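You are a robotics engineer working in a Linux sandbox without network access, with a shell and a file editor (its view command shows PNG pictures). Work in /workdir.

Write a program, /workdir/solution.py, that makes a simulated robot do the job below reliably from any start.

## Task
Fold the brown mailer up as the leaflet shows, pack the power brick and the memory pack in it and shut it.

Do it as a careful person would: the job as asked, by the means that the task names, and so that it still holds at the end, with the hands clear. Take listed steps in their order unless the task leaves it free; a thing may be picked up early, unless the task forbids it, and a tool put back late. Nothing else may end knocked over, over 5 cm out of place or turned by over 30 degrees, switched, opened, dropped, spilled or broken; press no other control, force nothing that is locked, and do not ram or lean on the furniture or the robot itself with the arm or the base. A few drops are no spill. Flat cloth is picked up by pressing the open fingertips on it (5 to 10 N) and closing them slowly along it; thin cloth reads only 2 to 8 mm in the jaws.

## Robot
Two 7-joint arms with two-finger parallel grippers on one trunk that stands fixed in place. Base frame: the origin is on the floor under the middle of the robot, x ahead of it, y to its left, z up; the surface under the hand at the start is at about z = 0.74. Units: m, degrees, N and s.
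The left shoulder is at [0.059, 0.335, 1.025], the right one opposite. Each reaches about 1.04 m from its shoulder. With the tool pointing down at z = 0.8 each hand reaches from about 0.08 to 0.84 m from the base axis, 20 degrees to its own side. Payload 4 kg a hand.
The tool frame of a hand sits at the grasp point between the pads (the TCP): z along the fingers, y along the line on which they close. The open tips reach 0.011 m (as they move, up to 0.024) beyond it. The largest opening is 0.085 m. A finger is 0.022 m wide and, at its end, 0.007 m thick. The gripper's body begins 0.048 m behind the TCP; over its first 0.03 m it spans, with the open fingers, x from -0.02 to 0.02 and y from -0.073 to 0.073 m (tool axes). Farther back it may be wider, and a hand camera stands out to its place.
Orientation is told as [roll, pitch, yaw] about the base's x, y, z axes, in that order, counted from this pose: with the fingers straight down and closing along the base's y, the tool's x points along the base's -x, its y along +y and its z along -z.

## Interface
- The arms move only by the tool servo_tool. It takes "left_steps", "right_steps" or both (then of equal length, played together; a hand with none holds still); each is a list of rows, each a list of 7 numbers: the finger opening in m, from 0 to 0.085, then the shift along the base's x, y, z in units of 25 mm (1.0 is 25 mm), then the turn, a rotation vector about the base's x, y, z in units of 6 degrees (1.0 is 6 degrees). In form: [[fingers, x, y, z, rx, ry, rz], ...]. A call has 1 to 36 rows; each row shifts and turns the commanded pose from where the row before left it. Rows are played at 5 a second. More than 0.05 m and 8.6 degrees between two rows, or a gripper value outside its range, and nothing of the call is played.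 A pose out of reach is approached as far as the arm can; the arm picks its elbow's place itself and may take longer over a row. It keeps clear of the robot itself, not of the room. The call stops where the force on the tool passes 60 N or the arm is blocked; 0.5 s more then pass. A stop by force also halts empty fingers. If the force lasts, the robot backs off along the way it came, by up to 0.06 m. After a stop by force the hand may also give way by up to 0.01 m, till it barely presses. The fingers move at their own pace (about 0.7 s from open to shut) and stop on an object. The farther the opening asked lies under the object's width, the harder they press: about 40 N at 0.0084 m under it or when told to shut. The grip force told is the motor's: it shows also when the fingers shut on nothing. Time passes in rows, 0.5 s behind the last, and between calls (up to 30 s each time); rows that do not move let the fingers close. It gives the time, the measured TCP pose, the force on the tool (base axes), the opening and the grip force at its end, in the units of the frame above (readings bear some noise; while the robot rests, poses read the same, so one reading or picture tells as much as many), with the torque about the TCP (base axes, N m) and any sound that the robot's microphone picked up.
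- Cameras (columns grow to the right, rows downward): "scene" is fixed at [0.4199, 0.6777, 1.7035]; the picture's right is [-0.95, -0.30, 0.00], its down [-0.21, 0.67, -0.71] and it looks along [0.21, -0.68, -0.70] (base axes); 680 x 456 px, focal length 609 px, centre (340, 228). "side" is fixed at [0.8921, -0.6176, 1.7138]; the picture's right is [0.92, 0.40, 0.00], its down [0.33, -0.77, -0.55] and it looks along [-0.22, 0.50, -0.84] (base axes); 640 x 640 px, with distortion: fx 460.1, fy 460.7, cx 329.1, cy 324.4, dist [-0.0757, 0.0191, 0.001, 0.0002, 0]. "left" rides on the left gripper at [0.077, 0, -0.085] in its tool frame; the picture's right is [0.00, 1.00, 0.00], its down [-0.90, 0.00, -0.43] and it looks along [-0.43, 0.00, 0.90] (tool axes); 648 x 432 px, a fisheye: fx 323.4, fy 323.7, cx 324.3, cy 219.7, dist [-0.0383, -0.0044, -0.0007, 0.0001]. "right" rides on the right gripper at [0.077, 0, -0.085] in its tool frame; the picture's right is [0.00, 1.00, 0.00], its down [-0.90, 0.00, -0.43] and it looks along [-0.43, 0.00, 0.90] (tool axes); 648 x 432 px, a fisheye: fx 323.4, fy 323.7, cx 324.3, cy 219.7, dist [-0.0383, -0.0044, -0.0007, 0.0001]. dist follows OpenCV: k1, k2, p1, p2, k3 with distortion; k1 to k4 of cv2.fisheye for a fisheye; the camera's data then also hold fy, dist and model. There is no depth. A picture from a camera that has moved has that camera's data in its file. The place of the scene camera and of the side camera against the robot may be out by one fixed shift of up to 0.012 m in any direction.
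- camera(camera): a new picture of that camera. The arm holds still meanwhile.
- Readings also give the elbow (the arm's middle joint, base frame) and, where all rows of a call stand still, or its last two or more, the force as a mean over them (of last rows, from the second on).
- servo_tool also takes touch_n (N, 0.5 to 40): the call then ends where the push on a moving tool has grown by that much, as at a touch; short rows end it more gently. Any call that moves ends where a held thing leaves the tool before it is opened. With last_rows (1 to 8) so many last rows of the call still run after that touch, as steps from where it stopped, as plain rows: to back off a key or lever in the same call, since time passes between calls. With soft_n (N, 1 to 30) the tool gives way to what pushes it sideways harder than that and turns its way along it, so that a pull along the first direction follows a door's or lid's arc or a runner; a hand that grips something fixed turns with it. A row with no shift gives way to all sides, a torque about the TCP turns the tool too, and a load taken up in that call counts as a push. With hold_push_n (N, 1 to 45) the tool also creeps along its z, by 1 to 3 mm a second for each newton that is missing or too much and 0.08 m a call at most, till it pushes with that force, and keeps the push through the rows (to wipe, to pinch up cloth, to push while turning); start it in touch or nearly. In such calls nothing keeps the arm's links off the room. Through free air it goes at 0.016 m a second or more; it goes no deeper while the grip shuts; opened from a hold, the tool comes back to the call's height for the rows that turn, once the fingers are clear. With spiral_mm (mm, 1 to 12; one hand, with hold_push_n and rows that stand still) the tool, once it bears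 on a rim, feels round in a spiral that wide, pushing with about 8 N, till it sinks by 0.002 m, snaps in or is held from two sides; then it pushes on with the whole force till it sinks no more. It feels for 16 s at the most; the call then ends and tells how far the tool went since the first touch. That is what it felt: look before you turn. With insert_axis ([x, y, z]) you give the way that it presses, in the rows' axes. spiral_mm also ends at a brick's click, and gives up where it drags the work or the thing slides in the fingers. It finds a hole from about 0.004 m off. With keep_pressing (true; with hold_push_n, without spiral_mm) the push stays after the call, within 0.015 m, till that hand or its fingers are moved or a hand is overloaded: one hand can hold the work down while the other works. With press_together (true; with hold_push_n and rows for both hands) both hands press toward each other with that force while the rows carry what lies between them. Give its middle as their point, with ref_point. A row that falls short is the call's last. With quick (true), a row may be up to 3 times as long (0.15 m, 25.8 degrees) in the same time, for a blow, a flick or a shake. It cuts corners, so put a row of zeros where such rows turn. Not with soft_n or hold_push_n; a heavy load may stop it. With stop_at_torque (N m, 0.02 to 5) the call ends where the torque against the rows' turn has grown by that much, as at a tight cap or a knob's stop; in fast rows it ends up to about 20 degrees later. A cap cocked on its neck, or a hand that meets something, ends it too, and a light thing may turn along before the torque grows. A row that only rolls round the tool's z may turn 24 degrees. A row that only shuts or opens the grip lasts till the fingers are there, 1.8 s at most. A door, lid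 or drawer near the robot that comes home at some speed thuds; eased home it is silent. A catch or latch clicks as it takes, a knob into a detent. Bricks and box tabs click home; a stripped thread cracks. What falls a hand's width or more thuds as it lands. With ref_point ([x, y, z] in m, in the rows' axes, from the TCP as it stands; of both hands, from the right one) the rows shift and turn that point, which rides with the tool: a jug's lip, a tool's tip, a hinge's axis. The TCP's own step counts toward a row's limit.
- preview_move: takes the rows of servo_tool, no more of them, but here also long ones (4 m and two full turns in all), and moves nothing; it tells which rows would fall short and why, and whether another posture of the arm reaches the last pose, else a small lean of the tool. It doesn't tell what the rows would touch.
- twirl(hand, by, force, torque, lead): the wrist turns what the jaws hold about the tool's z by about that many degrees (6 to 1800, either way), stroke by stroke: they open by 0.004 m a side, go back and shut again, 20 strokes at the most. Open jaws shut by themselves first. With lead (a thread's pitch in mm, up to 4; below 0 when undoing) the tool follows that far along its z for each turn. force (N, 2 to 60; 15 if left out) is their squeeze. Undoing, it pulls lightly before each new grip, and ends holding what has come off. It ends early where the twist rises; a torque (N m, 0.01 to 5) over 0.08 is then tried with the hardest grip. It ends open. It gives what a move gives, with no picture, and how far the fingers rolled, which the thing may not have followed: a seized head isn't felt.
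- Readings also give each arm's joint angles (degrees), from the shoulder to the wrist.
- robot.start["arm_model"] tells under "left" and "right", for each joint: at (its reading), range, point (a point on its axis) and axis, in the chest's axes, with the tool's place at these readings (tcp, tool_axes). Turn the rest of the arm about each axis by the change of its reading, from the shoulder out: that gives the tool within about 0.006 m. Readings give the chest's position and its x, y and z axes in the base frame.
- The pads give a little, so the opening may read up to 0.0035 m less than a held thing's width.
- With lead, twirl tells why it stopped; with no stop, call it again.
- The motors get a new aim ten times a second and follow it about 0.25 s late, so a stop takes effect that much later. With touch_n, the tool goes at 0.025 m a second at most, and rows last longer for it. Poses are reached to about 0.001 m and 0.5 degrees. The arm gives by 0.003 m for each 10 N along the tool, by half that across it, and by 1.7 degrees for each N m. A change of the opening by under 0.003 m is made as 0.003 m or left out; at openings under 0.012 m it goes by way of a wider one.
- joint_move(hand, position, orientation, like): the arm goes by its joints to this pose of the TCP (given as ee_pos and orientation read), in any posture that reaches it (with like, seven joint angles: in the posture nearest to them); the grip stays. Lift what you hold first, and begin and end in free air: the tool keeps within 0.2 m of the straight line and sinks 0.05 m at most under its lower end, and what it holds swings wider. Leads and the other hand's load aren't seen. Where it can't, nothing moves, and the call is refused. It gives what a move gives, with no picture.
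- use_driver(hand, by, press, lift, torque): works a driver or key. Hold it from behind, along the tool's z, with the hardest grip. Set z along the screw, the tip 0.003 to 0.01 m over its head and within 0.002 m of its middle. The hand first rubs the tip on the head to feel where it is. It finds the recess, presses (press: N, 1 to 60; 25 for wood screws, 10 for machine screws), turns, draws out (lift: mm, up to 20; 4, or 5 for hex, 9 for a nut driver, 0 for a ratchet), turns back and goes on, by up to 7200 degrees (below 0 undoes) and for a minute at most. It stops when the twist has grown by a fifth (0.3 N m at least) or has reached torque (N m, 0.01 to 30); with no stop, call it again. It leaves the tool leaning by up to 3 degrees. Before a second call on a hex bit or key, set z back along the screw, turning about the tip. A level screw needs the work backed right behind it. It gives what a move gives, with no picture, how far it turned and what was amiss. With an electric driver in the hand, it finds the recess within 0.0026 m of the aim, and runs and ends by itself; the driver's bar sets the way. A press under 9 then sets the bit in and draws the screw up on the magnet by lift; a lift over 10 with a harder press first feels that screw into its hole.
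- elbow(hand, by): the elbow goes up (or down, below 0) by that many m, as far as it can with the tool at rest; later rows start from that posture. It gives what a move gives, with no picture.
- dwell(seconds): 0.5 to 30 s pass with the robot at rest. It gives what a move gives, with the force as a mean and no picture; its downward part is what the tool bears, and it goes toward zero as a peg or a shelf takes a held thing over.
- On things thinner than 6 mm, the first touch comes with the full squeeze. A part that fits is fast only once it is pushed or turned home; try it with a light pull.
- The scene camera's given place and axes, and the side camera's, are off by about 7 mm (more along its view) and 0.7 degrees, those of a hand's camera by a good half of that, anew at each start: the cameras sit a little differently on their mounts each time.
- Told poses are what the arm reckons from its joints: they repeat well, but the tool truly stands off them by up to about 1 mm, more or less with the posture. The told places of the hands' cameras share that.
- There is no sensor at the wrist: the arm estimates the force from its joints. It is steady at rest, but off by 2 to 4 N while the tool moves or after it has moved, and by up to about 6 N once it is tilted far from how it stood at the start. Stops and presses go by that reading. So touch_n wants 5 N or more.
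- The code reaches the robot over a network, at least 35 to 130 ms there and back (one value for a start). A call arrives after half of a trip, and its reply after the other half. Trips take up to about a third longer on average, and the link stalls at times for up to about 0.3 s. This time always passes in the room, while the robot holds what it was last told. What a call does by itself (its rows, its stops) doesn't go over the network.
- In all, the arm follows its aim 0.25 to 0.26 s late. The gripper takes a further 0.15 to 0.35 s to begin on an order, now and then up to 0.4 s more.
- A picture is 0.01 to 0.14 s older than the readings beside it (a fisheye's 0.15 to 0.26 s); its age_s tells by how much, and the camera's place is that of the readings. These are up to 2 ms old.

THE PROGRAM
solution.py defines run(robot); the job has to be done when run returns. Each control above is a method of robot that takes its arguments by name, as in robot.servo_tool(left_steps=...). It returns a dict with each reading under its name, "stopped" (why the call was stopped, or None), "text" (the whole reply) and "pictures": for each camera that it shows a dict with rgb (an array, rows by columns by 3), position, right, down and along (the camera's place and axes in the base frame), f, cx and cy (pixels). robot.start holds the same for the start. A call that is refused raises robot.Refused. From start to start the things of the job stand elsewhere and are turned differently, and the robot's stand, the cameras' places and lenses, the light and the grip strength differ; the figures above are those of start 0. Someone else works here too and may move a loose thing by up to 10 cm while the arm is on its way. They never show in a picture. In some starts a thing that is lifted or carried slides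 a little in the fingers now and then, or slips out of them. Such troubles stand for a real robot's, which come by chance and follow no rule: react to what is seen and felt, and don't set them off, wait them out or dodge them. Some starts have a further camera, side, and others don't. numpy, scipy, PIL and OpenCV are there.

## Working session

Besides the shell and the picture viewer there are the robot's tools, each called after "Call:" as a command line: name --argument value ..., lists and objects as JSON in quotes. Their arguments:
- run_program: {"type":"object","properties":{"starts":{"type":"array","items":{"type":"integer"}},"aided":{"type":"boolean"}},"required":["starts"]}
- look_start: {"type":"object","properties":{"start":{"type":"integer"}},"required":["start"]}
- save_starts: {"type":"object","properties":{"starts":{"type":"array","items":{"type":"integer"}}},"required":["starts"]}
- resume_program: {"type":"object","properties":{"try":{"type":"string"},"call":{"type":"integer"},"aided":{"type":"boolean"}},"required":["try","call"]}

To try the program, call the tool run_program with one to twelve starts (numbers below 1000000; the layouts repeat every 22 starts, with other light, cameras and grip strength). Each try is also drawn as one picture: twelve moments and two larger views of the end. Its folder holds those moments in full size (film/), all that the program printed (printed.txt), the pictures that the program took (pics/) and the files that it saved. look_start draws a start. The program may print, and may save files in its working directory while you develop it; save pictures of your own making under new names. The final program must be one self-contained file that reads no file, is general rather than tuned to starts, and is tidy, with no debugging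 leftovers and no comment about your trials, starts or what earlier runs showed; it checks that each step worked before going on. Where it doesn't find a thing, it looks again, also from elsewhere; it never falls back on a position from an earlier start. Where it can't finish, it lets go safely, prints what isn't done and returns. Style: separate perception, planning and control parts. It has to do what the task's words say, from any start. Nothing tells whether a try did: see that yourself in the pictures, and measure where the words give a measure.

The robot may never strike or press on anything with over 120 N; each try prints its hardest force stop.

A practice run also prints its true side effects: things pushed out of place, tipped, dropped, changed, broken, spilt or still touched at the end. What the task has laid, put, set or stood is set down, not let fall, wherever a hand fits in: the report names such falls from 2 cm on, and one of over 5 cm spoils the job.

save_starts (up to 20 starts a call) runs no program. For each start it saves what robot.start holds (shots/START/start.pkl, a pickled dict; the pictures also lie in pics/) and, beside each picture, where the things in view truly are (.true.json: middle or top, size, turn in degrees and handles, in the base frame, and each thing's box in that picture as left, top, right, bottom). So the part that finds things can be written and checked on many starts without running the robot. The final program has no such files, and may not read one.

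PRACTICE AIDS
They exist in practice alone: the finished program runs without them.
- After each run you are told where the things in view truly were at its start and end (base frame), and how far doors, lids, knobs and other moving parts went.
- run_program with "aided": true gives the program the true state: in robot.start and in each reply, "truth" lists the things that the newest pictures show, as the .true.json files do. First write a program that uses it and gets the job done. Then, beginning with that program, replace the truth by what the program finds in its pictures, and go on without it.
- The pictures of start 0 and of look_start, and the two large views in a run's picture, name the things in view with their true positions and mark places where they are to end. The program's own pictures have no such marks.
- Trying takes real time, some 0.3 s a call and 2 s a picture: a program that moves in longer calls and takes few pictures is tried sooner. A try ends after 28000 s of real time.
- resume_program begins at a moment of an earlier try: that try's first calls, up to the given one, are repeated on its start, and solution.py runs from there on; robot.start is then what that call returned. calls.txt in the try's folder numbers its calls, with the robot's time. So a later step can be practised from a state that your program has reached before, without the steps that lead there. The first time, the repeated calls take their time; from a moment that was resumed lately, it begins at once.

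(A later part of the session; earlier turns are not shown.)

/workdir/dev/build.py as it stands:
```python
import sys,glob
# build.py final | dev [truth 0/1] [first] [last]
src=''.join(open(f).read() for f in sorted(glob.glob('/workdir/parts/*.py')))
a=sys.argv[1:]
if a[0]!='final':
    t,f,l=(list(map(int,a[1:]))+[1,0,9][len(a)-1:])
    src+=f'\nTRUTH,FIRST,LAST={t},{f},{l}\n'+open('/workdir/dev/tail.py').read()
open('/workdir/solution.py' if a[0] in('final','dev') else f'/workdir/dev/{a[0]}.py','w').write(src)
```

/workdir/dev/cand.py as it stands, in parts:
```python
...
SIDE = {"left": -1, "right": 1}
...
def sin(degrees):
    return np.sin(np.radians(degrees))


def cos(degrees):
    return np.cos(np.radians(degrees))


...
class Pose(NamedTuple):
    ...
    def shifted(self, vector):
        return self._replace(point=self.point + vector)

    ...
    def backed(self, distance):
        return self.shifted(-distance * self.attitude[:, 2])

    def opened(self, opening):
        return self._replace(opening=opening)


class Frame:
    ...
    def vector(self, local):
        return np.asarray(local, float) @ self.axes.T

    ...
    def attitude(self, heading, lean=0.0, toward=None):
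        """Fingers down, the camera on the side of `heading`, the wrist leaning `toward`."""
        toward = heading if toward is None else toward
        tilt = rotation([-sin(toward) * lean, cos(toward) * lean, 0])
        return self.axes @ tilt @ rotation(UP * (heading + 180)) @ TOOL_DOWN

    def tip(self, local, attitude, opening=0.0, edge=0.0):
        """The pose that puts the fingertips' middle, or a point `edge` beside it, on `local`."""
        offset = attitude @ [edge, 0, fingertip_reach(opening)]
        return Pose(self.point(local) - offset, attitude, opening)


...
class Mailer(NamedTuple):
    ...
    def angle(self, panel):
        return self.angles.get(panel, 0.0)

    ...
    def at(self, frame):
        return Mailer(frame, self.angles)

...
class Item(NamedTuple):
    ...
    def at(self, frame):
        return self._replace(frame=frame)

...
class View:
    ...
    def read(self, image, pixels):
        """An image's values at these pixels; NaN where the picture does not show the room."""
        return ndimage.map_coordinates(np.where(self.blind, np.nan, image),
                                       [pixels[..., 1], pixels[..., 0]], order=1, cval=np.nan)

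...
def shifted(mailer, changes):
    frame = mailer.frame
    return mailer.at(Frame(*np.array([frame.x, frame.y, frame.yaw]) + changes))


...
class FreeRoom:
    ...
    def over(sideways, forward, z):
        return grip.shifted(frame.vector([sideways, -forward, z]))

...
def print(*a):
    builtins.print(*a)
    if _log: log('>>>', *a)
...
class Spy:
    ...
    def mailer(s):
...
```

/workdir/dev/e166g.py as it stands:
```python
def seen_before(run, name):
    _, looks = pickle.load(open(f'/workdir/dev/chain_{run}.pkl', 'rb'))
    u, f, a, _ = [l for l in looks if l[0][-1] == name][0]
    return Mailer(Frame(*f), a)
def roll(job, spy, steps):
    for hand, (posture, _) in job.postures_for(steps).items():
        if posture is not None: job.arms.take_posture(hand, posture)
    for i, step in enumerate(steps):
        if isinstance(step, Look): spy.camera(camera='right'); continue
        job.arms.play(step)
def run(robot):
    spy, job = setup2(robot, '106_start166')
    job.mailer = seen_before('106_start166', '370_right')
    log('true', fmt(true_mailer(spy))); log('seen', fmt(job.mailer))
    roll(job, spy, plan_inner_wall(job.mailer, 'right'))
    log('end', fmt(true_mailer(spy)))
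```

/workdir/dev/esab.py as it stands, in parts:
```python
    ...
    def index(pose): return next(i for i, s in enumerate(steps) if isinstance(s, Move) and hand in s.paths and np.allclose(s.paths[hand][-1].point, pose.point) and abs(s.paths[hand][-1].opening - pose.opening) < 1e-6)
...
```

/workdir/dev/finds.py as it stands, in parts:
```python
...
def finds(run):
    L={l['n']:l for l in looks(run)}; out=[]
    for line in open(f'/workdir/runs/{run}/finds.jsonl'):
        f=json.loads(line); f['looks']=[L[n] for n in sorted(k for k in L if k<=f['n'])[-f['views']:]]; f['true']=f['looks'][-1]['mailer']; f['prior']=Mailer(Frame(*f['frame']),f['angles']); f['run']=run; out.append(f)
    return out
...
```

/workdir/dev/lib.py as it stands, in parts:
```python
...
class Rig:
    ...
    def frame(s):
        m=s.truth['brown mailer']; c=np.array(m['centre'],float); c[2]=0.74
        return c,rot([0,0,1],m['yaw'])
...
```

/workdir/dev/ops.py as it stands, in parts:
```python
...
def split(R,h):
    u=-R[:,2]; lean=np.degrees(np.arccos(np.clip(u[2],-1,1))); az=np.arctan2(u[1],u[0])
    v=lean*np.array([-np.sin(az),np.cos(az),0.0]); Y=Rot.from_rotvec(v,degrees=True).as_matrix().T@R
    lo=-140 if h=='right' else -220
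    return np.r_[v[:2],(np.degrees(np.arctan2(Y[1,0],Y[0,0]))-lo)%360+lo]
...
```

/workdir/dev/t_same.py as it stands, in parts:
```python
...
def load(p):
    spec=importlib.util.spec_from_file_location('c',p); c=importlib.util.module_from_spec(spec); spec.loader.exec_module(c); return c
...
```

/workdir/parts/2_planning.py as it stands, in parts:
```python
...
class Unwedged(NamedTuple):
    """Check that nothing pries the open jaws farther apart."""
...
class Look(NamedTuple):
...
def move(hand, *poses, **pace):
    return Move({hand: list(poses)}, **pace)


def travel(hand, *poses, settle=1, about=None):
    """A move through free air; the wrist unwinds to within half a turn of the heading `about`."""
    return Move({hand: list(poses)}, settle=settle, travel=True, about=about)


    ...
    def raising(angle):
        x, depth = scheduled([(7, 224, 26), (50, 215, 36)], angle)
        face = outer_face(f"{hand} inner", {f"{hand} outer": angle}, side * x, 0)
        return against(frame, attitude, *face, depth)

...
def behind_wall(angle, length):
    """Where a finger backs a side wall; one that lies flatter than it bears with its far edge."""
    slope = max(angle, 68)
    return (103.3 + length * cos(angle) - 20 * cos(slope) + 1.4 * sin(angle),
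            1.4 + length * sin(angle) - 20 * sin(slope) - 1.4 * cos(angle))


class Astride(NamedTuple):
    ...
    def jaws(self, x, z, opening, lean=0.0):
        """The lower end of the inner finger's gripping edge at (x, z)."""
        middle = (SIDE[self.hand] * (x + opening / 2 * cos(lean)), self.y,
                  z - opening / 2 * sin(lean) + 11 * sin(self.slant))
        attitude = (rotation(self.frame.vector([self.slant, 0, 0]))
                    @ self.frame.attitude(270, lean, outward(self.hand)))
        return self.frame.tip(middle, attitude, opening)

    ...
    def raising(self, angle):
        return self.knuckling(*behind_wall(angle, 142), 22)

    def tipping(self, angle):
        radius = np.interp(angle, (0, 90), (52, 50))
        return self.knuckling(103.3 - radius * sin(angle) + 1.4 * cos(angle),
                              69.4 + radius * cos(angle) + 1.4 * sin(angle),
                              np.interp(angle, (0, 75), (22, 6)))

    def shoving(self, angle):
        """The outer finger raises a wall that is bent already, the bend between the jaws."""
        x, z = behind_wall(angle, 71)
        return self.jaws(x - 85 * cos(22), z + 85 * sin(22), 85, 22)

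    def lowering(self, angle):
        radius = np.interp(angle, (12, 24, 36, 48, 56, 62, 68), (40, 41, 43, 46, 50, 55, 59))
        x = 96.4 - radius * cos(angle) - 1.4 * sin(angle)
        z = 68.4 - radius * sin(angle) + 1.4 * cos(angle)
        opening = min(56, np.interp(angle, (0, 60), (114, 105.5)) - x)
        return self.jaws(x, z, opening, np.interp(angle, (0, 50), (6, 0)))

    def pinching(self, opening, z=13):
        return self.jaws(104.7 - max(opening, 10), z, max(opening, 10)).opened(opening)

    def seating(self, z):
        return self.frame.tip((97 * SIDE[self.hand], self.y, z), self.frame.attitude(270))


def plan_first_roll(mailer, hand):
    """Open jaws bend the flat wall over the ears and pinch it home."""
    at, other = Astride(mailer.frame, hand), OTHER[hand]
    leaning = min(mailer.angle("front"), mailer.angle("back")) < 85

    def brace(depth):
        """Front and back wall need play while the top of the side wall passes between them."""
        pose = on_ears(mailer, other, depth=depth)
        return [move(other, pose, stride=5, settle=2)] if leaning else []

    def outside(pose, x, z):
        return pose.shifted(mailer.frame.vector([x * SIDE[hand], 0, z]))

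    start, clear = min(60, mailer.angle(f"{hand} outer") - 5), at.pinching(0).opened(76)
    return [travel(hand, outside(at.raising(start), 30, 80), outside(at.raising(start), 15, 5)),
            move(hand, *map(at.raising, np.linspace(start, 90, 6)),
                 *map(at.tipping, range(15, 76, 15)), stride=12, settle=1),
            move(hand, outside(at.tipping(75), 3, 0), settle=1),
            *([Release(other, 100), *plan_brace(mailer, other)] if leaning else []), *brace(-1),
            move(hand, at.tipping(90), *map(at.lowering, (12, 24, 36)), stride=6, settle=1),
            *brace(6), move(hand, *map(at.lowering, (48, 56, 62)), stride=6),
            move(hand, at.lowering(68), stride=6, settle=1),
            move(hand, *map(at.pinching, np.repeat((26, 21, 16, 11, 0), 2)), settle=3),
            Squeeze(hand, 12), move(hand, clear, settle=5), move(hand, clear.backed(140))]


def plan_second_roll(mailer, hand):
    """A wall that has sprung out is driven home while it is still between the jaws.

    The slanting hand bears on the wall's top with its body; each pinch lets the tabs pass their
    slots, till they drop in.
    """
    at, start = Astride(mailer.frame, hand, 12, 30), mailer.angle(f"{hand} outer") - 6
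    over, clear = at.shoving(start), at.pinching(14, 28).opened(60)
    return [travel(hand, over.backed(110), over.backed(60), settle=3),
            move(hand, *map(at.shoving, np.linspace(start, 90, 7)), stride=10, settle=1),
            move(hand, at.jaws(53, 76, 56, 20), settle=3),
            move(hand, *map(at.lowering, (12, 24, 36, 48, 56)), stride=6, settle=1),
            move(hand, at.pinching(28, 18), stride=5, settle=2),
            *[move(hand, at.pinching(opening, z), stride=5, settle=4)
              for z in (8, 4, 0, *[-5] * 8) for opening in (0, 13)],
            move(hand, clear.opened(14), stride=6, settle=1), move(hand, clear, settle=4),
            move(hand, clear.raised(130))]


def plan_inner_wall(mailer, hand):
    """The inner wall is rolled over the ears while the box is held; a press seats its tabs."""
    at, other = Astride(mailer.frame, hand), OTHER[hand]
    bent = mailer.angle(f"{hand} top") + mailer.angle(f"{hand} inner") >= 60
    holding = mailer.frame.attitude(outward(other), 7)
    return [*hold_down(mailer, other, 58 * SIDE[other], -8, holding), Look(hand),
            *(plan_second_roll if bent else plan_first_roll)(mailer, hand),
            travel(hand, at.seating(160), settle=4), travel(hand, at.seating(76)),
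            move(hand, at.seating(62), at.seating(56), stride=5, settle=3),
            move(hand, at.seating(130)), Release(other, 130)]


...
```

```bash
cd /workdir && sed -n 293,341p runs/124_start24/log.txt | cut -c1-220; echo; sed -n 240,289p runs/124_start36/log.txt | cut -c1-220
```

```text
ROLLED right again clicks 0
== plan_inner_wall {'hand': 'right'} {'left': (None, 67), 'right': (None, 62)}
[287] 749s servo L21(-58,-8,16) f[0,0,0] g0 e212 | (551.8,59.0,-90.0)
[288] 751s servo L6(-57,-8,3) f[0,-4,12] g0 e209 | 
[289] 752s servo L4(-57,-8,2) f[-2,-5,26] g0 e208 | 
[290] 753s servo L3(-57,-8,2) f[0,-1,24] g0 e209 | 
  unmoved True [-0.1 -0.5 +0.0]
[292] 761s servo R36(148,-28,112) f[-2,-2,-2] g85 e-407 | 
[293] 763s servo R4(139,-17,92) f[-1,0,0] g85 e-406 | 
[294] 767s servo R18(69,4,75) f[4,-5,1] g86 e-335 | (555.6,60.0,-88.1) LO=43 RFE=88 RBE=88 RO=86 RT=-8 RI=54
[295] 768s servo R4(85,3,78) f[-1,0,6] g73 e-333 | (555.8,60.0,-87.9) front=77 RFE=87 RBE=86 RO=80 RI=49
[296] 772s servo R13(89,0,48) f[3,-3,11] g78 e-233 | (555.8,60.2,-87.7) RFE=86 RO=74 RT=13 RI=79
[297] 773s servo R4(94,0,40) f[4,0,13] g79 e-232 | RO=69 RT=15 RI=87
[298] 775s servo R7(101,-0,37) f[4,-1,23] g80 e-237 | RBE=84 RO=63 RT=19 RI=90
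[299] 777s servo R5(100,-0,36) f[5,0,24] g80 e-236 | RBE=85
[300] 778s servo R5(100,-0,36) f[3,-1,29] g81 e-237 | RO=64 RT=16 RI=93
[301] 780s servo R5(99,-0,36) f[4,-2,28] g81 e-236 | RBE=87 RT=15
[302] 781s servo R5(99,-0,36) f[4,-2,32] g82 e-237 | back=74 RBE=88 RO=65 RI=94
[303] 783s servo R5(98,-0,35) f[4,-2,32] g83 e-236 | (555.8,60.4,-87.8) RBE=89 RT=14
[304] 785s servo R6(99,-0,34) f[4,-2,37] g86 e-236 | RBE=86 RO=63 RI=95
[305] 786s servo R5(99,-0,33) f[6,-4,37] g86 e-236 | back=75
[306] 788s servo R5(100,-0,33) f[5,-2,36] g86 e-236 | RBE=85 RT=15
[307] 790s servo R5(99,-0,33) f[5,-4,36] g86 e-236 | 
[308] 791s servo R5(100,-0,33) f[5,-2,36] g86 e-236 | back=76 RBE=84 RO=62
[309] 793s servo R5(99,-0,33) f[6,-3,36] g86 e-235 | RBE=85 RO=63
[310] 794s servo R5(100,-0,33) f[5,-2,36] g86 e-236 | RBE=84 RO=62 RI=96
[311] 796s servo R5(100,-0,33) f[6,-3,34] g86 e-236 | (555.8,60.6,-87.8) back=77 RBE=85
[312] 798s servo R5(101,-0,32) f[5,-2,34] g86 e-236 | RBE=84 RT=16
[313] 799s servo R5(100,-0,32) f[6,-3,34] g86 e-236 | back=78
[314] 801s servo R5(101,-0,32) f[5,-1,34] g86 e-236 | front=78 RO=61
[315] 802s servo R5(100,-0,32) f[7,-3,35] g86 e-235 | RO=62
[316] 804s servo R5(101,-0,32) f[5,-2,34] g87 e-236 | RFE=85 RO=61
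[317] 805s servo R5(101,-0,32) f[7,-2,34] g87 e-235 | (555.8,60.8,-87.7) RFE=86
[318] 807s servo R5(101,-0,32) f[5,-1,32] g87 e-236 | (556.0,60.8,-87.7) back=79 RFE=85 RBE=83
[319] 809s servo R5(101,-0,31) f[7,-2,32] g87 e-235 | front=79 RFE=86
[320] 811s servo R7(99,-2,41) f[-1,1,-5] g78 e-237 | (556.4,60.6,-87.6) back=76 RFE=85 RO=66 RT=15 RI=86
[321] 818s servo R5(99,-2,41) f[-1,3,-5] g78 e-237 | (556.4,60.6,-87.5) RI=85
[322] 818s servo R4(107,3,69) f[0,4,3] g62 e-247 | (556.8,67.2,-87.7) back=75 RBE=77 RO=36 RT=24 RI=90
   ! stopped in row 3 (left hand): the force on the tool passed its limit at 60 N (the readings are from after the stop); the commanded pose is now the measured one
>>> Trying again: stopped in row 3 (left hand): the force on the tool passed its limit at 60 N (the readings are from after the stop); the commanded pose is now the measured one
[323] 820s servo R4(108,1,67) f[0,4,1] g74 e-245 | (556.2,68.4,-88.8) RO=31 RT=21 RI=85
[324] 822s servo R5(107,-43,144) f[-1,2,-2] g74 e-269 | (555.2,68.6,-89.5) RO=45 RT=9 RI=54
[325] 823s servo L4(-49,-9,3) f[0,0,3] g0 e209 | (555.4,68.6,-89.7)
[326] 825s servo L5(-60,-11,91) f[1,0,0] g0 e226 | (555.4,68.7,-89.7)
[327] 830s servo L24(-242,-23,269) f[1,0,0] g0 e335 | (555.3,68.6,-89.6)
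[328] 838s servo R36(217,-27,262) f[-1,2,0] g0 e-317 | (555.3,68.7,-90.0) front=78 back=74
[329] 839s servo R3(217,-27,266) f[1,1,-3] g0 e-316 | 
  look (555.3,68.7,-90.0) front=78 back=74 LFE=86 LBE=86 LO=43 RFE=85 RBE=77 RO=45 RT=9 RI=54 q0.97 ERR [-0.1 -0.5 +0.4] LBE-3 RT+24 RI-21
ROLLED right again clicks 0

ROLLED right nobrace clicks 0
== plan_inner_wall {'hand': 'right'} {'left': (None, 68), 'right': ([-13, 21, -52, 97, 35, 56, -50], 81)}
[237] 631s joint R0(232,-13,269) f[1,0,-2] g0 e-366 | 
[238] 636s servo L21(-59,-8,17) f[1,0,-1] g0 e217 | (551.4,65.0,-90.2)
[239] 637s servo L6(-58,-8,3) f[-2,-2,14] g0 e211 | (551.4,64.8,-90.2) LO=45 RO=51
[240] 639s servo L4(-58,-8,3) f[-2,-5,23] g0 e211 | (551.6,64.6,-90.3)
[241] 640s servo L3(-58,-8,3) f[0,-2,23] g0 e212 | 
  unmoved True [-0.6 -0.3 +0.1]
[243] 648s servo R36(130,-18,100) f[0,0,1] g85 e-428 | LBE=85
[244] 649s servo R4(130,-18,101) f[0,0,1] g85 e-428 | 
[245] 654s servo R14(65,13,73) f[2,0,1] g85 e-368 | RFE=90 RBE=92 RO=90 RT=19 RI=43
[246] 655s servo R4(83,10,77) f[1,0,2] g73 e-372 | (551.8,64.8,-90.0) RFE=87 RBE=87 RO=82 RT=2 RI=55
[247] 658s servo R13(88,10,48) f[3,0,15] g72 e-262 | RFE=86 RO=76 RT=14 RI=82
[248] 659s servo R4(92,10,41) f[4,0,18] g73 e-262 | RFE=85 RO=73 RT=16 RI=88
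[249] 661s servo R7(93,10,40) f[-4,0,31] g74 e-269 | RBE=85 RO=72 RT=12 RI=93
[250] 663s servo R5(92,10,40) f[-3,-1,30] g74 e-270 | 
[251] 664s servo R5(91,10,39) f[-5,0,33] g76 e-270 | RBE=88 RO=74 RT=11 RI=94
[252] 666s servo R5(90,10,39) f[-4,0,33] g76 e-269 | RBE=89
[253] 668s servo R5(90,10,38) f[-5,0,38] g76 e-270 | RBE=90
[254] 669s servo R5(90,10,38) f[-4,-2,38] g77 e-268 | back=69 RBE=91 RO=75
[255] 671s servo R6(88,10,36) f[-7,0,41] g80 e-268 | (551.8,64.6,-90.1) RFE=86 RBE=95 RO=77
[256] 672s servo R5(87,10,36) f[-6,1,40] g80 e-268 | RBE=96
[257] 674s servo R5(87,10,35) f[-7,0,40] g80 e-268 | (551.8,64.4,-90.1) RO=78
[258] 676s servo R5(87,10,35) f[-6,1,39] g80 e-267 | back=70 RBE=97
[259] 677s servo R5(87,10,35) f[-7,1,40] g81 e-268 | (551.8,64.2,-90.0) RBE=96
[260] 679s servo R5(87,10,35) f[-6,1,40] g81 e-267 | 
[261] 680s servo R5(87,10,35) f[-7,1,40] g81 e-268 | RO=77 RT=12
[262] 682s servo R5(87,10,35) f[-6,1,40] g81 e-267 | RI=93
[263] 683s servo R5(88,9,35) f[-7,1,40] g81 e-268 | 
[264] 685s servo R5(88,9,35) f[-6,1,40] g81 e-268 | back=71
[265] 686s servo R5(88,9,35) f[-7,1,40] g81 e-268 | (551.8,64.0,-90.0) RBE=95 RT=13
[266] 688s servo R5(88,9,35) f[-5,0,40] g81 e-267 | RBE=96 RI=92
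[267] 690s servo R5(88,9,35) f[-6,1,38] g81 e-268 | RBE=95
[268] 691s servo R5(88,9,35) f[-5,0,39] g81 e-267 | back=72 RBE=96 RT=14
[269] 693s servo R5(88,9,35) f[-6,1,38] g81 e-268 | RBE=95 RO=76
[270] 694s servo R5(88,9,35) f[-5,0,39] g81 e-267 | RO=77
[271] 697s servo R7(95,9,40) f[-2,4,-1] g73 e-272 | (551.4,63.6,-90.3) RFE=85 RBE=82 RO=69 RT=20 RI=87
[272] 698s servo R5(95,9,40) f[-2,4,0] g73 e-272 | back=73
[273] 699s servo R4(95,11,100) f[2,0,1] g60 e-287 | (551.2,63.8,-90.5) back=72 LO=44 RO=48 RT=22 RI=58
   ! stopped in row 4 (left hand): the force on the tool passed its limit at 60 N (the readings are from after the stop); the commanded pose is now the measured one
>>> Trying again: stopped in row 4 (left hand): the force on the tool passed its limit at 60 N (the readings are from after the stop); the commanded pose is now the measured one
[274] 702s servo R4(97,9,97) f[2,1,0] g60 e-287 | 
[275] 703s servo R5(98,-36,174) f[-1,0,-2] g60 e-305 | (551.3,63.7,-90.4) RT=20 RI=53
[276] 704s servo L4(-58,-8,4) f[1,-1,2] g0 e215 | (551.2,63.9,-90.6)
[277] 706s servo L5(-69,-8,93) f[1,-1,-1] g0 e231 | 
[278] 711s servo L24(-246,-15,269) f[2,0,-3] g0 e335 | (551.4,64.1,-90.8)
[279] 719s servo R36(216,-11,264) f[0,2,-2] g0 e-348 | (551.0,64.0,-91.0) front=77 back=71
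[280] 720s servo R3(215,-11,267) f[0,3,-2] g0 e-346 | 
  look (551.0,64.0,-91.0) front=77 back=71 LFE=87 LBE=85 LO=44 RFE=85 RBE=82 RO=48 RT=20 RI=53 q0.93 ERR [+0.2 -0.9 +0.5] RFE+6 RBE+7 RT+18 RI-15
ROLLED right again clicks 0
```

```bash
cd /workdir && cat parts/4_control.py; grep -n "def hold_down" -A14 parts/2_planning.py
```

```text
# ======================================================================================
# Control
# ======================================================================================

HOLDING_FORCE = 25.0
MOST_ROWS = 36
NEAREST_WALL = -540.0


class Arms:
    """Plays steps on the robot and keeps track of where each hand is told to be."""

    def __init__(self, robot):
        self.robot, self.reading = robot, robot.start
        chest = np.array(robot.start["chest position"]), np.array(robot.start["chest axes"])
        self.models = {hand: Arm(robot.start["arm_model"][hand], *chest) for hand in HANDS}
        self.aims = {hand: self.measured(hand) for hand in HANDS}
        self.grips, self.trails, self.preloads = {}, {}, {}
        self.wall, self.clicks = NEAREST_WALL, 0

    def measured(self, hand):
        turn = Rotation.from_euler("xyz", self.reading[f"{hand}_orientation"], degrees=True)
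        return Pose(1000 * np.array(self.reading[f"{hand}_ee_pos"]), turn.as_matrix() @ TOOL_DOWN,
                    1000 * self.reading[f"{hand}_gripper_width"])

    def force(self, hand):
        return np.array(self.reading[f"{hand}_contact_force"])

    def posture(self, hand):
        return np.array(self.reading[f"{hand}_joint angles"])

    def heading(self, hand):
        """The hand's heading, with the whole turns that its wrist has made."""
        aim = self.aims[hand]
        wound = bearing(wrist_from_shoulder(hand, aim)) + SIDE[hand] * self.posture(hand)[6]
        return wrap(tilt_and_heading(aim.attitude)[2], wound)

    def anchor(self, hand):
        """Count further moves from where the hand really is."""
        self.aims[hand] = self.measured(hand).opened(self.aims[hand].opening)

    def picture(self, camera):
        return self.robot.camera(camera=camera)["pictures"][camera]

    def play(self, step):
        if isinstance(step, Move):
            self.move(step)
        elif isinstance(step, Press):
            self.press(*step)
        elif isinstance(step, Release):
            self.release(*step)
        elif isinstance(step, Gripped):
            self.grips[step.hand], self.trails[step.hand] = step, [self.aims[step.hand]]
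            self.check_grips()
        elif isinstance(step, Squeeze):
            self.squeeze(*step)
        elif isinstance(step, Unwedged):
            if self.measured(step.hand).opening > self.aims[step.hand].opening + 7:
                raise Trouble(f"card is wedged in the {step.hand} hand")
        elif isinstance(step, Landed):
            if self.measured(step.hand).point[2] < self.aims[step.hand].point[2] + 3:
                raise Trouble(f"the {step.hand} hand did not land on the card")
        else:
            self.reading = self.robot.dwell(seconds=step.seconds)

    def move(self, step, most_calls=24):
        """Play a Move, in as many calls as it takes."""
        rest = step
        for _ in range(most_calls):
            rows, _ = rows_of(rest, self.aims, {hand: self.heading(hand) for hand in HANDS})
            count = len(next(iter(rows.values())))
            done = self.servo_clear_of_wall({hand: (poses + poses[-1:] * step.settle)[:MOST_ROWS]
                                             for hand, poses in rows.items()})
            if done == count + step.settle:
                break
            rest = step._replace(travel=False, paths={hand: poses[min(done, count - 1):]
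                                                      for hand, poses in rows.items()})
        else:
            raise Trouble("the move keeps being cut short")
        for hand in step.paths if step.travel else ():
            self.anchor(hand)

    def servo_clear_of_wall(self, rows):
        """Play rows until the right elbow comes near the wall, then draw that elbow in."""
        poses = rows.get("right", [])
        clear = rows_clear_of_wall(self.models["right"], self.posture("right"), poses, self.wall)
        if clear == len(poses):
            return self.servo(rows)
        done = self.servo({hand: poses[:clear] for hand, poses in rows.items()}) if clear else 0
        before = self.reading["right_elbow"][1]
        self.reading = self.robot.elbow(hand="right", by=0.04)
        if self.reading["right_elbow"][1] < before + 0.003:
            raise Trouble("the right arm has no room beside the wall")
        return done

    def servo(self, rows):
        """Play one call; tell how many rows are done."""
        steps = {}
        for hand, poses in rows.items():
            steps[f"{hand}_steps"] = [
                [float(np.clip(pose.opening, 0, 85)) / 1000,
                 *((pose.point - last.point) / 25).tolist(),
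                 *(rotation_between(last.attitude, pose.attitude) / 6).tolist()]
                for last, pose in zip([self.aims[hand]] + poses, poses)]
            if poses[-1].opening != self.aims[hand].opening:
                self.grips.pop(hand, None)
        self.reading = self.robot.servo_tool(**steps)
        self.aims.update({hand: poses[-1] for hand, poses in rows.items()})
        text, stopped = self.reading["text"], self.reading["stopped"]
        last_row = re.search(r"stopped in row (\d+)", text)
        done = int(last_row.group(1)) - 1 if last_row else len(poses) - bool(stopped)
        self.clicks += str(self.reading.get("heard")).count("click")
        for hand in self.grips:
            self.trails[hand] += rows.get(hand, [])[:done]
        shortfalls = [1000 * float(metres) for metres in re.findall(r"short by ([\d.]+) m", text)]
        for hand in HANDS if stopped else rows if shortfalls else ():
            self.anchor(hand)
        self.check_grips()
        if max(shortfalls, default=0) > 6:
            raise Trouble("a pose is out of reach")
        if stopped and "held thing left" not in stopped:
            raise Trouble(stopped)
        for hand, preload in self.preloads.items() if stopped else ():
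            self.move(move(hand, self.aims[hand].shifted(preload), stride=8, settle=1))
        return done

    def check_grips(self):
        for hand, least, most in list(self.grips.values()):
            if not least <= self.measured(hand).opening <= most:
                del self.grips[hand]
                raise Trouble(f"the {hand} hand does not hold what it should")

    def squeeze(self, hand, most, shakes=8):
        """Card that sticks on the pads slips on when the hand is shaken a little."""
        aim = self.aims[hand]
        for _ in range(shakes):
            if self.measured(hand).opening > most:
                self.move(move(hand, *[aim.raised(4)] * 2, aim, settle=4))

    def press(self, hand, pose):
        idle, aim = self.force(hand), pose.raised(-8)
        self.move(move(hand, aim, stride=6, settle=2))
        for _ in range(2):
            push = self.force(hand) - idle
            aim = aim.shifted(np.r_[push[:2] / 2, (push[2] - HOLDING_FORCE) / 1.6])
            self.move(move(hand, aim, stride=5, settle=2))
            if abs(self.measured(hand).point[2] - pose.point[2]) > 8:
                raise Trouble(f"the {hand} hand did not land on the card")
        self.preloads[hand] = aim.point - self.measured(hand).point

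    def release(self, hand, height):
        self.preloads.pop(hand, None)
        pose = self.measured(hand).opened(self.aims[hand].opening)
        self.move(move(hand, pose.raised(3), pose.raised(20), stride=10))
        self.move(move(hand, pose.raised(height), stride=30))

    def take_posture(self, hand, posture, halvings=2):
        """Swing the elbow with the hand at rest; a swing that is refused is made in two halves."""
        aim = self.aims[hand]
        angles = Rotation.from_matrix(aim.attitude @ TOOL_DOWN).as_euler("xyz", degrees=True)
        try:
            self.reading = self.robot.joint_move(
                hand=hand, position=(aim.point / 1000).tolist(), orientation=angles.tolist(),
                like=np.asarray(posture, float).tolist())
            self.anchor(hand)
        except self.robot.Refused:
            if not halvings:
                raise
            for goal in ((self.posture(hand) + posture) / 2, posture):
                self.take_posture(hand, goal, halvings - 1)

    def withdraw(self):
        """Put back what is gripped and draw both hands back, one that holds down last."""
        for hand in list(self.grips):
            with suppress(Trouble):
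                self.move(move(hand, *self.trails[hand][::-1], settle=1))
        holding, self.grips, self.preloads = list(self.preloads), {}, {}
        for hand in sorted(HANDS, key=holding.__contains__):
            pose = self.measured(hand)
            if pose.point[2] < TABLE_TOP + 290:
                gripping = pose.opening > self.aims[hand].opening + 1.5
                pose = pose.opened(pose.opening + 12 * gripping)
                with suppress(Trouble):
                    self.move(move(hand, pose, settle=3))
                    self.move(move(hand, pose.backed(90), stride=20))
349:def hold_down(mailer, hand, x, y, attitude, z=None, above=130):
350-    """Steps that pin the mailer to the table; by default on a panel that lies flat."""
351-    if z is None:
352-        z = 3 + 11 * abs(attitude[2, 0]) + 7 * abs(attitude[2, 1])
353-    pose = mailer.frame.tip((x, y, z), attitude)
354-    return [travel(hand, pose.raised(above), pose.raised(12)), Press(hand, pose)]
355-
356-
357-def against(frame, attitude, point, normal, depth=0):
358-    """Shut fingers touching a face from outside, with their end or with its last `depth` mm."""
359-    corners = [(x, y, -z) for x in (-11, 11) for y in (-7, 7) for z in (0, depth)]
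360-    standoff = -(np.array(corners) @ attitude.T @ frame.vector(normal)).min()
361-    return frame.tip(point + normal * standoff, attitude)
362-
363-
```

```bash
cd /workdir && cp -r parts parts_bak_124 && grep -n "servo R" runs/123_start166/log.txt | head -14 | cut -c1-150; python - <<'E'
p='/workdir/parts/2_planning.py'; s=open(p).read()
old=s[s.index('    def shoving(self, angle):'):s.index('    def lowering(self, angle):')]
new='''    def shoving(self, angle):
        """The outer finger raises a wall that is bent already; the inner one keeps it bent."""
        x, z = behind_wall(angle, 71)
        return self.jaws(x - 62 * cos(45), z + 62 * sin(45), 62, 45)

'''
s=s.replace(old,new)
old=s[s.index('    def seating(self, z):'):s.index('def plan_first_roll')]
new='''    def seating(self, z):
        return self.frame.tip((97 * SIDE[self.hand], self.y, z), self.frame.attitude(270))

    def outside(self, pose, x, z):
        return pose.shifted(self.frame.vector([x * SIDE[self.hand], 0, z]))


'''
s=s.replace(old,new)
s=s.replace('''    def outside(pose, x, z):
        return pose.shifted(mailer.frame.vector([x * SIDE[hand], 0, z]))

    start, clear = min(60, mailer.angle(f"{hand} outer") - 5), at.pinching(0).opened(76)
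    return [travel(hand, outside(at.raising(start), 30, 80), outside(at.raising(start), 15, 5)),
''','''    start = min(60, mailer.angle(f"{hand} outer") - 5)
    first, clear = at.raising(start), at.pinching(0).opened(76)
    return [travel(hand, at.outside(first, 30, 80), at.outside(first, 15, 5)),
''')
s=s.replace("move(hand, outside(at.tipping(75), 3, 0), settle=1),","move(hand, at.outside(at.tipping(75), 3, 0), settle=1),")
s=s.replace('''    over, clear = at.shoving(start), at.pinching(14, 28).opened(60)
    return [travel(hand, over.backed(110), over.backed(60), settle=3),
''','''    first, clear = at.shoving(start), at.pinching(14, 28).opened(60)
    return [travel(hand, at.outside(first, 80, 100), at.outside(first, 70, 32), settle=3),
''')
s=s.replace('''            move(hand, at.pinching(28, 18), stride=5, settle=2),
''','''            move(hand, at.pinching(28, 18), stride=5, settle=2), Unwedged(hand),
''')
s=s.replace('''mailer.angle(f"{hand} inner") >= 60
''','''mailer.angle(f"{hand} inner") >= 40
''')
open(p,'w').write(s)
E
python dev/build.py cand; python dev/t_same.py; cat dev/t_same.py; grep -h "== plan_inner_wall" -B3 runs/106_start1*/log.txt 2>/dev/null | grep look | head -30 | cut -c1-200
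```

```text
8:[10] 708s servo R36(141,-28,124) f[0,2,3] g85 e-442 | (551.4,59.4,-89.3)
9:[11] 709s servo R4(131,-18,103) f[0,-1,1] g85 e-436 | 
10:[12] 713s servo R14(66,10,74) f[3,1,2] g85 e-383 | front=78 RFE=89 RBE=89 RO=88
11:[13] 715s servo R4(80,10,72) f[1,0,0] g56 e-385 | 
12:[14] 718s servo R13(86,10,38) f[1,-3,10] g39 e-271 | (551.6,59.4,-89.3) back=77 RO=89 RT=41 RI=102
13:[15] 721s servo R9(90,12,26) f[3,-8,40] g29 e-275 | front=79 back=78 RFE=90 RO=90 RT=45 RI=113
14:[16] 722s servo R5(95,12,22) f[4,-8,36] g20 e-273 | front=80 back=79 RBE=90 RT=52 RI=116
15:[17] 724s servo R5(93,13,19) f[0,-5,31] g23 e-276 | front=81 back=80 RFE=89 RI=113
16:[18] 726s servo R5(96,13,17) f[-1,-2,30] g16 e-272 | back=81 RFE=90 RT=57 RI=115
17:[19] 727s servo R5(97,13,16) f[2,-4,29] g16 e-272 | front=82 back=82 RT=60 RI=114
18:[20] 729s servo R5(100,13,16) f[3,-1,28] g9 e-272 | (551.6,59.6,-89.3) RT=61 RI=118
19:[21] 730s servo R5(98,12,15) f[7,-2,29] g13 e-278 | front=83 back=83 RT=67 RI=109
20:[22] 732s servo R5(100,13,15) f[0,-1,28] g9 e-272 | RT=69 RI=111
21:[23] 734s servo R5(98,12,14) f[3,-3,26] g14 e-276 | RT=76 RI=103
import importlib.util, numpy as np
def load(p):
    spec=importlib.util.spec_from_file_location('c',p); c=importlib.util.module_from_spec(spec); spec.loader.exec_module(c); return c
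A=load('/workdir/dev/solution_106.py'); B=load('/workdir/dev/cand.py')
def flat(x):
    if isinstance(x,dict): return [v for k in x for v in [k]+flat(x[k])]
    if isinstance(x,np.ndarray): return x.ravel().tolist()
    if isinstance(x,(tuple,list)): return [type(x).__name__]+[v for e in x for v in flat(e)]
    return [x]
rng=np.random.default_rng(0); worst=0
for n in range(200):
    hand=A.HANDS[n%2]; f=(rng.uniform(500,600),rng.uniform(0,100),rng.uniform(-100,-80))
    ang={'front':rng.uniform(75,92),'back':rng.uniform(66,92),f'{hand} outer':rng.uniform(30,70),f'{hand} top':rng.uniform(0,25),f'{hand} inner':rng.uniform(0,25)}
    a=flat(A.plan_inner_wall(A.Mailer(A.Frame(*f),ang),hand)); b=flat(B.plan_inner_wall(B.Mailer(B.Frame(*f),ang),hand))
    assert len(a)==len(b)
    for u,v in zip(a,b):
        if isinstance(u,str) or u is None: assert u==v,(u,v)
        else: worst=max(worst,abs(u-v))
print('first roll the same, worst difference',worst)Traceback (most recent call last):
  File "/workdir/dev/t_same.py", line 15, in <module>
    assert len(a)==len(b)
           ^^^^^^^^^^^^^^
AssertionError
```

```bash
cd /workdir && ls dev/chain_*.pkl | wc -l; ls runs/*/finds.jsonl | wc -l; python - <<'E'
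import glob,json,pickle,re,numpy as np
rows=[]
for p in sorted(glob.glob('/workdir/runs/*/finds.jsonl')):
    run=p.split('/')[-2]
    if int(run.split('_')[0])<80 or int(run.split('_')[0])>106: continue
    fs=[json.loads(l) for l in open(p)]
    for h in ('right','left'):
        pre=[f['angles'] for f in fs if 'angles' in f and 25<f['angles'].get(f'{h} outer',0)<70]
        s=[a.get(f'{h} top',0)+a.get(f'{h} inner',0) for a in pre]
        if s: rows.append((round(max(s)),run,h))
for p in sorted(glob.glob('/workdir/dev/chain_*.pkl')):
    try: _,looks=pickle.load(open(p,'rb'))
    except Exception as e: continue
    for h in ('right','left'):
        s=[a.get(f'{h} top',0)+a.get(f'{h} inner',0) for _,_,a,_ in looks if 25<a.get(f'{h} outer',0)<70]
        if s: rows.append((round(max(s)),p.split('chain_')[1],h))
rows.sort(reverse=True); print(len(rows), rows[:14]); print(np.percentile([r[0] for r in rows],[50,75,90,95]))
E
```

```text
3
83
30 [(114, '084_start50', 'right'), (109, '106_start166.pkl', 'right'), (102, '084_start58', 'right'), (2, '102_start152.pkl', 'left'), (2, '084_start52', 'left'), (1, '106_start166.pkl', 'left'), (1, '102_start152.pkl', 'right'), (1, '084_start59', 'left'), (1, '084_start58', 'left'), (1, '084_start57', 'left'), (1, '084_start56', 'left'), (1, '084_start55', 'left'), (1, '084_start54', 'left'), (1, '084_start53', 'left')]
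[  1.     1.    12.   105.85]
```

```bash
cd /workdir && sed -i 's/mailer.angle(f"{hand} inner") >= 40$/mailer.angle(f"{hand} inner") >= 30/' parts/2_planning.py && sed -i 's/rng.uniform(0,25)/rng.uniform(0,14)/g' dev/t_same.py && python dev/build.py cand && python dev/t_same.py; for s in 25 26 27 34 37; do echo == $s; grep -E "servo [LR]13\(" -A1 runs/124_start$s/log.txt | grep -v "^--" | cut -c1-110; done; dev/exp.sh 2 < dev/e166g.py; tail -3 solution.py
```

```text
first roll the same, worst difference 0
== 25
[143] 386s servo R13(232,-21,271) f[0,-1,-1] g0 e-330 | (549.0,35.9,-90.0)
  look (549.0,35.9,-90.0) front=73 back=68 RFE=85 RBE=86 q0.95 ERR [+0.9 -1.7 -0.0] 
[163] 447s servo L13(-227,-9,268) f[1,1,1] g0 e330 | (547.6,36.1,-89.2)
[164] 453s servo R25(231,-17,270) f[-1,-2,0] g0 e-334 | (548.4,35.9,-89.0)
[182] 493s servo R13(111,-2,114) f[-1,-1,-3] g0 e-495 | RFE=88 RBE=87 RO=85 RT=7 RI=6
[183] 498s dwell | RT=6
[207] 559s servo L13(-109,0,113) f[1,-1,2] g0 e517 | LFE=88 LO=86 LT=6 LI=5
[208] 564s dwell | (550.8,36.0,-88.9)
[250] 658s servo R13(100,-7,15) f[1,0,6] g9 e-299 | (551.1,34.6,-88.8) front=84 back=84 LFE=84 LBE=86 RT=71 RI
[251] 662s servo R6(101,-7,25) f[0,0,0] g76 e-300 | (551.1,34.3,-88.9) RT=78 RI=102
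[291] 777s servo L13(-66,6,80) f[-1,-5,13] g86 e275 | (555.6,33.8,-90.9) LFE=89 LO=89 LT=30 LI=5
[292] 778s servo L4(-83,5,80) f[0,2,10] g75 e284 | (555.3,33.8,-90.9) LO=81 LT=29 LI=7
[293] 782s servo L13(-92,2,53) f[-7,-2,23] g80 e122 | (555.6,33.8,-90.9) LFE=87 LO=67 LT=69 LI=13
[294] 783s servo L4(-101,2,44) f[-13,0,24] g83 e120 | LFE=86 LO=57 LT=82 LI=16
[343] 891s servo L13(-88,3,47) f[-1,1,16] g72 e347 | (559.6,26.0,-93.0) LFE=88 LO=74 LT=61 LI=54
[344] 893s servo L4(-86,3,39) f[5,2,18] g67 e347 | LFE=89 LBE=89 LO=78 LT=24 LI=96
[392] 998s servo L13(-86,12,34) f[-1,2,2] g38 e122 | (556.4,31.8,-90.9) LT=68 LI=79
[393] 1000s servo L4(-90,13,25) f[-1,2,5] g28 e118 | LO=90 LT=75 LI=84
[481] 1193s servo R13(136,92,123) f[0,-2,-2] g0 e-368 | (556.8,30.4,-91.2) back=89
[482] 1202s servo R35(53,41,122) f[-1,-3,0] g0 e-237 | (556.8,30.7,-91.1) lid=-3 RW=158
[497] 1241s servo L13(-133,92,121) f[2,1,2] g0 e340 | (556.8,31.0,-91.1)
[498] 1248s servo L35(-50,41,123) f[1,0,2] g0 e123 | (556.7,31.1,-91.0) lid=-3 LW=158
== 26
[35] 87s servo R13(-138,525,45) f[1,-2,1] g51 e-418 | (569.0,201.8,178.9)
[36] 88s servo R2(-136,525,14) f[0,-2,-1] g51 e-420 | 
[155] 409s servo R13(263,-14,270) f[-1,-1,0] g0 e-270 | (550.0,111.8,-90.0)
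  look (550.0,111.8,-90.0) front=73 back=67 RFE=85 RBE=86 q0.97 ERR [-0.3 -0.8 -0.2] 
[175] 469s servo L13(-194,-5,266) f[1,-1,0] g0 e319 | (547.6,112.8,-88.7)
[176] 475s servo R25(262,-13,271) f[-2,0,0] g0 e-273 | (547.4,112.9,-89.0) front=74
[194] 514s servo R13(109,-2,114) f[0,0,1] g0 e-341 | front=78 RFE=88 RBE=88 RO=86 RT=7 RI=6
[195] 519s dwell | 
[219] 578s servo L13(-109,1,114) f[-1,-3,-1] g0 e591 | LFE=88 LO=86 LT=6 LI=6
[220] 583s dwell | LFE=89
[279] 725s servo R13(67,7,81) f[1,-2,13] g86 e-304 | (553.2,114.0,-87.2) front=78 back=75 RFE=89 RBE=89 RO=87 
[280] 727s servo R4(86,7,81) f[2,0,14] g74 e-309 | RFE=87 RBE=86 RO=80 RT=24 RI=10
[281] 730s servo R13(95,6,58) f[9,-5,28] g77 e-211 | (553.4,114.0,-87.0) RFE=85 RO=68 RT=62 RI=16
[282] 731s servo R4(105,6,49) f[18,-6,29] g79 e-211 | RO=56 RT=76 RI=17
[330] 835s servo R13(93,1,54) f[5,-2,22] g76 e-179 | (556.8,128.6,-84.7) RO=70 RT=71 RI=18
[331] 836s servo R4(99,1,45) f[7,-1,22] g78 e-179 | RBE=87 RO=64 RT=80 RI=20
[380] 942s servo R13(86,13,43) f[-2,-1,12] g40 e-215 | back=76 RO=89 RT=39 RI=99
[381] 944s servo R4(87,13,39) f[-5,-1,20] g36 e-212 | front=78 RT=35 RI=109
[430] 1053s servo L13(-100,-8,15) f[1,-2,4] g9 e451 | (557.6,128.0,-84.7) LO=90 LT=72 LI=108
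[431] 1057s servo L6(-100,-8,25) f[0,-2,-1] g76 e451 | LT=78 LI=101
[449] 1109s servo L13(-86,12,33) f[-1,0,-1] g39 e163 | (558.0,128.0,-84.5) LI=99
[450] 1110s servo L4(-91,12,23) f[-2,-2,-1] g28 e161 | front=89 back=89 LT=81 LI=98 RI=90
[533] 1287s servo L13(-259,-8,52) f[1,-1,-2] g42 e360 | (550.2,35.4,-90.1)
  slid -3.4 true -0.3 z 4.0 
[550] 1324s servo R13(134,90,122) f[-1,0,-1] g0 e-402 | (550.1,35.5,-90.1) back=89
[551] 1332s servo R35(52,40,120) f[-1,-1,1] g0 e-180 | (550.3,35.4,-90.3) lid=-2 RW=157
[567] 1373s servo L13(-134,92,122) f[0,-2,-1] g0 e401 | (550.3,35.9,-90.2)
[568] 1381s servo L35(-51,41,121) f[0,-2,0] g0 e339 | (550.1,36.1,-90.0) lid=-2 LW=158 LI=87
== 27
[162] 424s servo R13(230,-21,270) f[1,2,0] g0 e-301 | (550.5,33.1,-90.0)
  look (550.5,33.1,-90.0) front=73 back=68 RFE=85 RBE=85 q0.96 ERR [+1.4 -1.1 -0.2] 
[182] 484s servo L13(-227,-11,268) f[1,0,-1] g0 e355 | (549.6,32.8,-89.7)
[183] 490s servo R25(231,-13,269) f[1,0,-1] g0 e-303 | (549.5,32.9,-90.0)
[200] 530s servo R13(108,1,113) f[5,0,0] g0 e-484 | (551.6,34.0,-89.8) RFE=88 RBE=88 RO=86 RT=6 RI=6
[201] 534s dwell | RI=5
[226] 598s servo L13(-109,-1,113) f[-2,-2,-1] g0 e513 | LFE=88 LO=86 LT=7 LI=6
[227] 603s dwell | LT=6
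[274] 704s servo R13(100,-7,16) f[1,-1,3] g9 e-297 | (552.8,30.3,-90.0) front=89 back=88 LFE=84 LO=36 RO=90 RT
[275] 707s servo R6(99,-8,26) f[2,1,0] g77 e-296 | RT=78 RI=101
[292] 758s servo R13(67,13,74) f[2,0,0] g85 e-411 | 
[293] 760s servo R4(81,13,73) f[3,0,2] g56 e-412 | 
[294] 763s servo R13(88,13,33) f[1,0,2] g38 e-296 | (553.2,30.2,-90.0)
[295] 764s servo R4(92,13,24) f[2,1,2] g28 e-298 | 
[363] 933s servo L13(-91,10,55) f[-8,0,28] g73 e355 | (555.2,30.2,-90.0) LFE=88 LO=74 LT=21 LI=66
[364] 934s servo L4(-96,10,44) f[-9,1,23] g76 e357 | LO=69 LT=23 LI=78
[408] 1033s servo L13(-89,2,52) f[-5,-3,21] g78 e354 | (558.4,39.6,-90.3) LFE=88 LO=75 LT=13 LI=71
[409] 1035s servo L4(-95,2,45) f[-8,-1,23] g80 e356 | LFE=87 LO=68 LT=19 LI=77
[476] 1194s servo L13(-64,11,74) f[-2,0,-1] g85 e474 | (559.8,40.3,-90.0) LFE=90 LBE=90 LO=90
[477] 1195s servo L4(-80,10,75) f[1,0,-1] g71 e476 | LFE=89 LBE=89 LO=83 LT=-6 LI=97
[478] 1198s servo L13(-81,8,41) f[2,-2,7] g56 e356 | (560.6,40.4,-90.3) back=90 LBE=92 LO=86 LI=129
[479] 1200s servo L4(-82,8,39) f[6,-1,20] g56 e355 | LBE=89 LI=131
[524] 1295s servo R13(260,-7,51) f[1,0,-1] g51 e-464 | (561.3,39.1,-90.1)
  slid 0.2 true 1.8 z 0.6 
[569] 1398s servo R13(136,90,121) f[3,0,0] g0 e-433 | (561.3,38.9,-90.2)
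[570] 1406s servo R35(51,39,122) f[1,-2,0] g0 e-105 | back=89 lid=-3 RW=155
[585] 1446s servo L13(-133,92,122) f[0,-3,0] g0 e467 | (561.6,38.9,-90.2)
[586] 1454s servo L35(-50,42,122) f[-1,-2,-1] g0 e235 | (561.5,38.8,-90.0) lid=-3 LW=160
== 34
[60] 141s servo L13(-164,-92,-0) f[-1,2,4] g0 e302 R13(164,74,-0) f[1,1,2] g0 e-246 | (462.4,39.2,-92.5)
[61] 143s servo L7(-169,-97,131) f[1,0,-1] g0 e349 R7(168,78,130) f[0,0,0] g0 e-272 | 
[154] 400s servo R13(230,-22,270) f[-1,1,-2] g0 e-282 | (551.0,62.9,-90.0)
  look (551.0,62.9,-90.0) front=73 back=68 RFE=87 RBE=86 q0.97 ERR [-0.7 +0.4 +0.1] 
[175] 463s servo L13(-229,-12,267) f[1,-1,0] g0 e348 | (550.6,63.1,-89.2)
[176] 468s servo R25(230,-21,270) f[-1,1,-2] g0 e-284 | (550.9,62.9,-89.0)
[194] 509s servo R13(109,-1,113) f[1,0,2] g0 e-395 | RFE=89 RBE=88 RO=86 RT=6 RI=6
[195] 513s dwell | RI=5
[220] 576s servo L13(-110,-1,113) f[1,0,2] g0 e522 | LFE=88 LBE=88 LO=85 LT=6 LI=6
[221] 581s dwell | LO=86
[265] 679s servo R13(100,-9,14) f[0,1,4] g9 e-244 | (551.6,63.6,-89.7) front=84 back=83 LBE=85 RT=70 RI=110
[266] 681s servo R6(101,-9,24) f[0,1,0] g76 e-244 | RT=72 RI=107
[309] 804s servo L13(-92,9,50) f[-7,-2,18] g76 e139 | (552.8,64.0,-90.0) LFE=88 LBE=88 LO=70 LT=52 LI=44
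[310] 805s servo L4(-97,9,41) f[-6,1,18] g77 e136 | (552.8,63.8,-90.0) LBE=87 LO=65 LT=60 LI=46
[355] 906s servo L13(-87,11,33) f[1,0,2] g39 e403 | LT=80 LI=67
[356] 908s servo L4(-91,11,23) f[-1,0,2] g28 e405 | LFE=90 LBE=90 LO=90 LT=85 LI=74
[458] 1133s servo R13(134,89,122) f[1,1,2] g0 e-433 | (550.3,34.7,-90.3) back=89
[459] 1141s servo R35(51,38,120) f[-1,1,-2] g0 e-113 | lid=-3 RW=156
[474] 1180s servo L13(-133,92,122) f[2,0,2] g0 e490 | (553.6,35.0,-89.2)
[475] 1187s servo L35(-52,37,121) f[-1,-2,0] g0 e216 | lid=-2 LW=155
== 37
[164] 422s servo R13(263,-12,270) f[0,1,0] g0 e-272 | (548.1,112.9,-91.0)
  look (548.1,112.9,-91.0) front=72 back=68 RFE=83 RBE=88 q0.98 ERR [+0.2 -1.4 +0.5] 
[184] 481s servo L13(-193,-10,266) f[1,0,0] g0 e345 | (545.6,113.8,-89.2)
[185] 487s servo R25(263,-18,270) f[0,0,-1] g0 e-275 | (545.9,113.9,-89.0)
[203] 526s servo R13(109,-1,114) f[1,2,-1] g0 e-338 | front=78 RFE=88 RO=85 RT=7 RI=6
[204] 530s dwell | 
[229] 592s servo L13(-109,-1,114) f[-2,-1,0] g0 e538 | LFE=88 LO=86 LT=7 LI=6
[230] 597s dwell | LT=6
[274] 691s servo R13(100,-9,14) f[2,-1,3] g9 e-197 | (546.1,112.7,-88.4) back=83 LFE=83 RT=69 RI=111
[275] 694s servo R6(99,-8,24) f[0,1,0] g77 e-198 | RFE=89 RBE=89 RO=88 RT=62 RI=83
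[298] 756s servo R13(86,13,38) f[-2,-1,5] g40 e-215 | back=77 RO=89 RT=41 RI=102
[299] 758s servo R4(87,13,34) f[-2,-3,12] g36 e-213 | RT=39 RI=109
[365] 922s servo L13(-93,2,54) f[-10,-4,27] g80 e159 | (550.2,112.2,-89.5) LFE=87 LO=68 LT=68 LI=14
[366] 924s servo L4(-103,1,45) f[-16,-4,27] g82 e159 | (550.2,112.0,-89.6) LO=57 LT=80 LI=15
[415] 1031s servo L13(-95,2,53) f[-10,-3,24] g80 e430 | (553.4,100.0,-90.9) LFE=88 LO=67 LT=62 LI=23
[416] 1032s servo L4(-101,1,46) f[-14,-4,24] g83 e434 | LO=59 LT=72 LI=25
[464] 1140s servo L13(-90,2,50) f[-5,-3,19] g76 e417 | (557.4,89.8,-92.5) LFE=88 LO=74 LT=35 LI=58
[465] 1142s servo L4(-95,2,39) f[-6,-1,14] g78 e419 | LO=69 LT=36 LI=70
[525] 1270s servo L13(-90,1,50) f[-6,-3,18] g77 e438 | LFE=88 LO=74 LT=19 LI=73
[526] 1272s servo L4(-95,0,40) f[-6,-4,17] g79 e441 | LO=69 LT=22 LI=81
[574] 1376s servo L13(-91,-0,49) f[-6,-1,19] g74 e439 | (557.8,111.0,-93.8) LO=74 LT=18 LI=76
[575] 1377s servo L4(-96,-1,40) f[-6,-1,18] g76 e441 | LFE=88 LO=70 LI=87
    log('true', fmt(true_mailer(spy))); log('seen', fmt(job.mailer))
    roll(job, spy, plan_inner_wall(job.mailer, 'right'))
    log('end', fmt(true_mailer(spy)))
```

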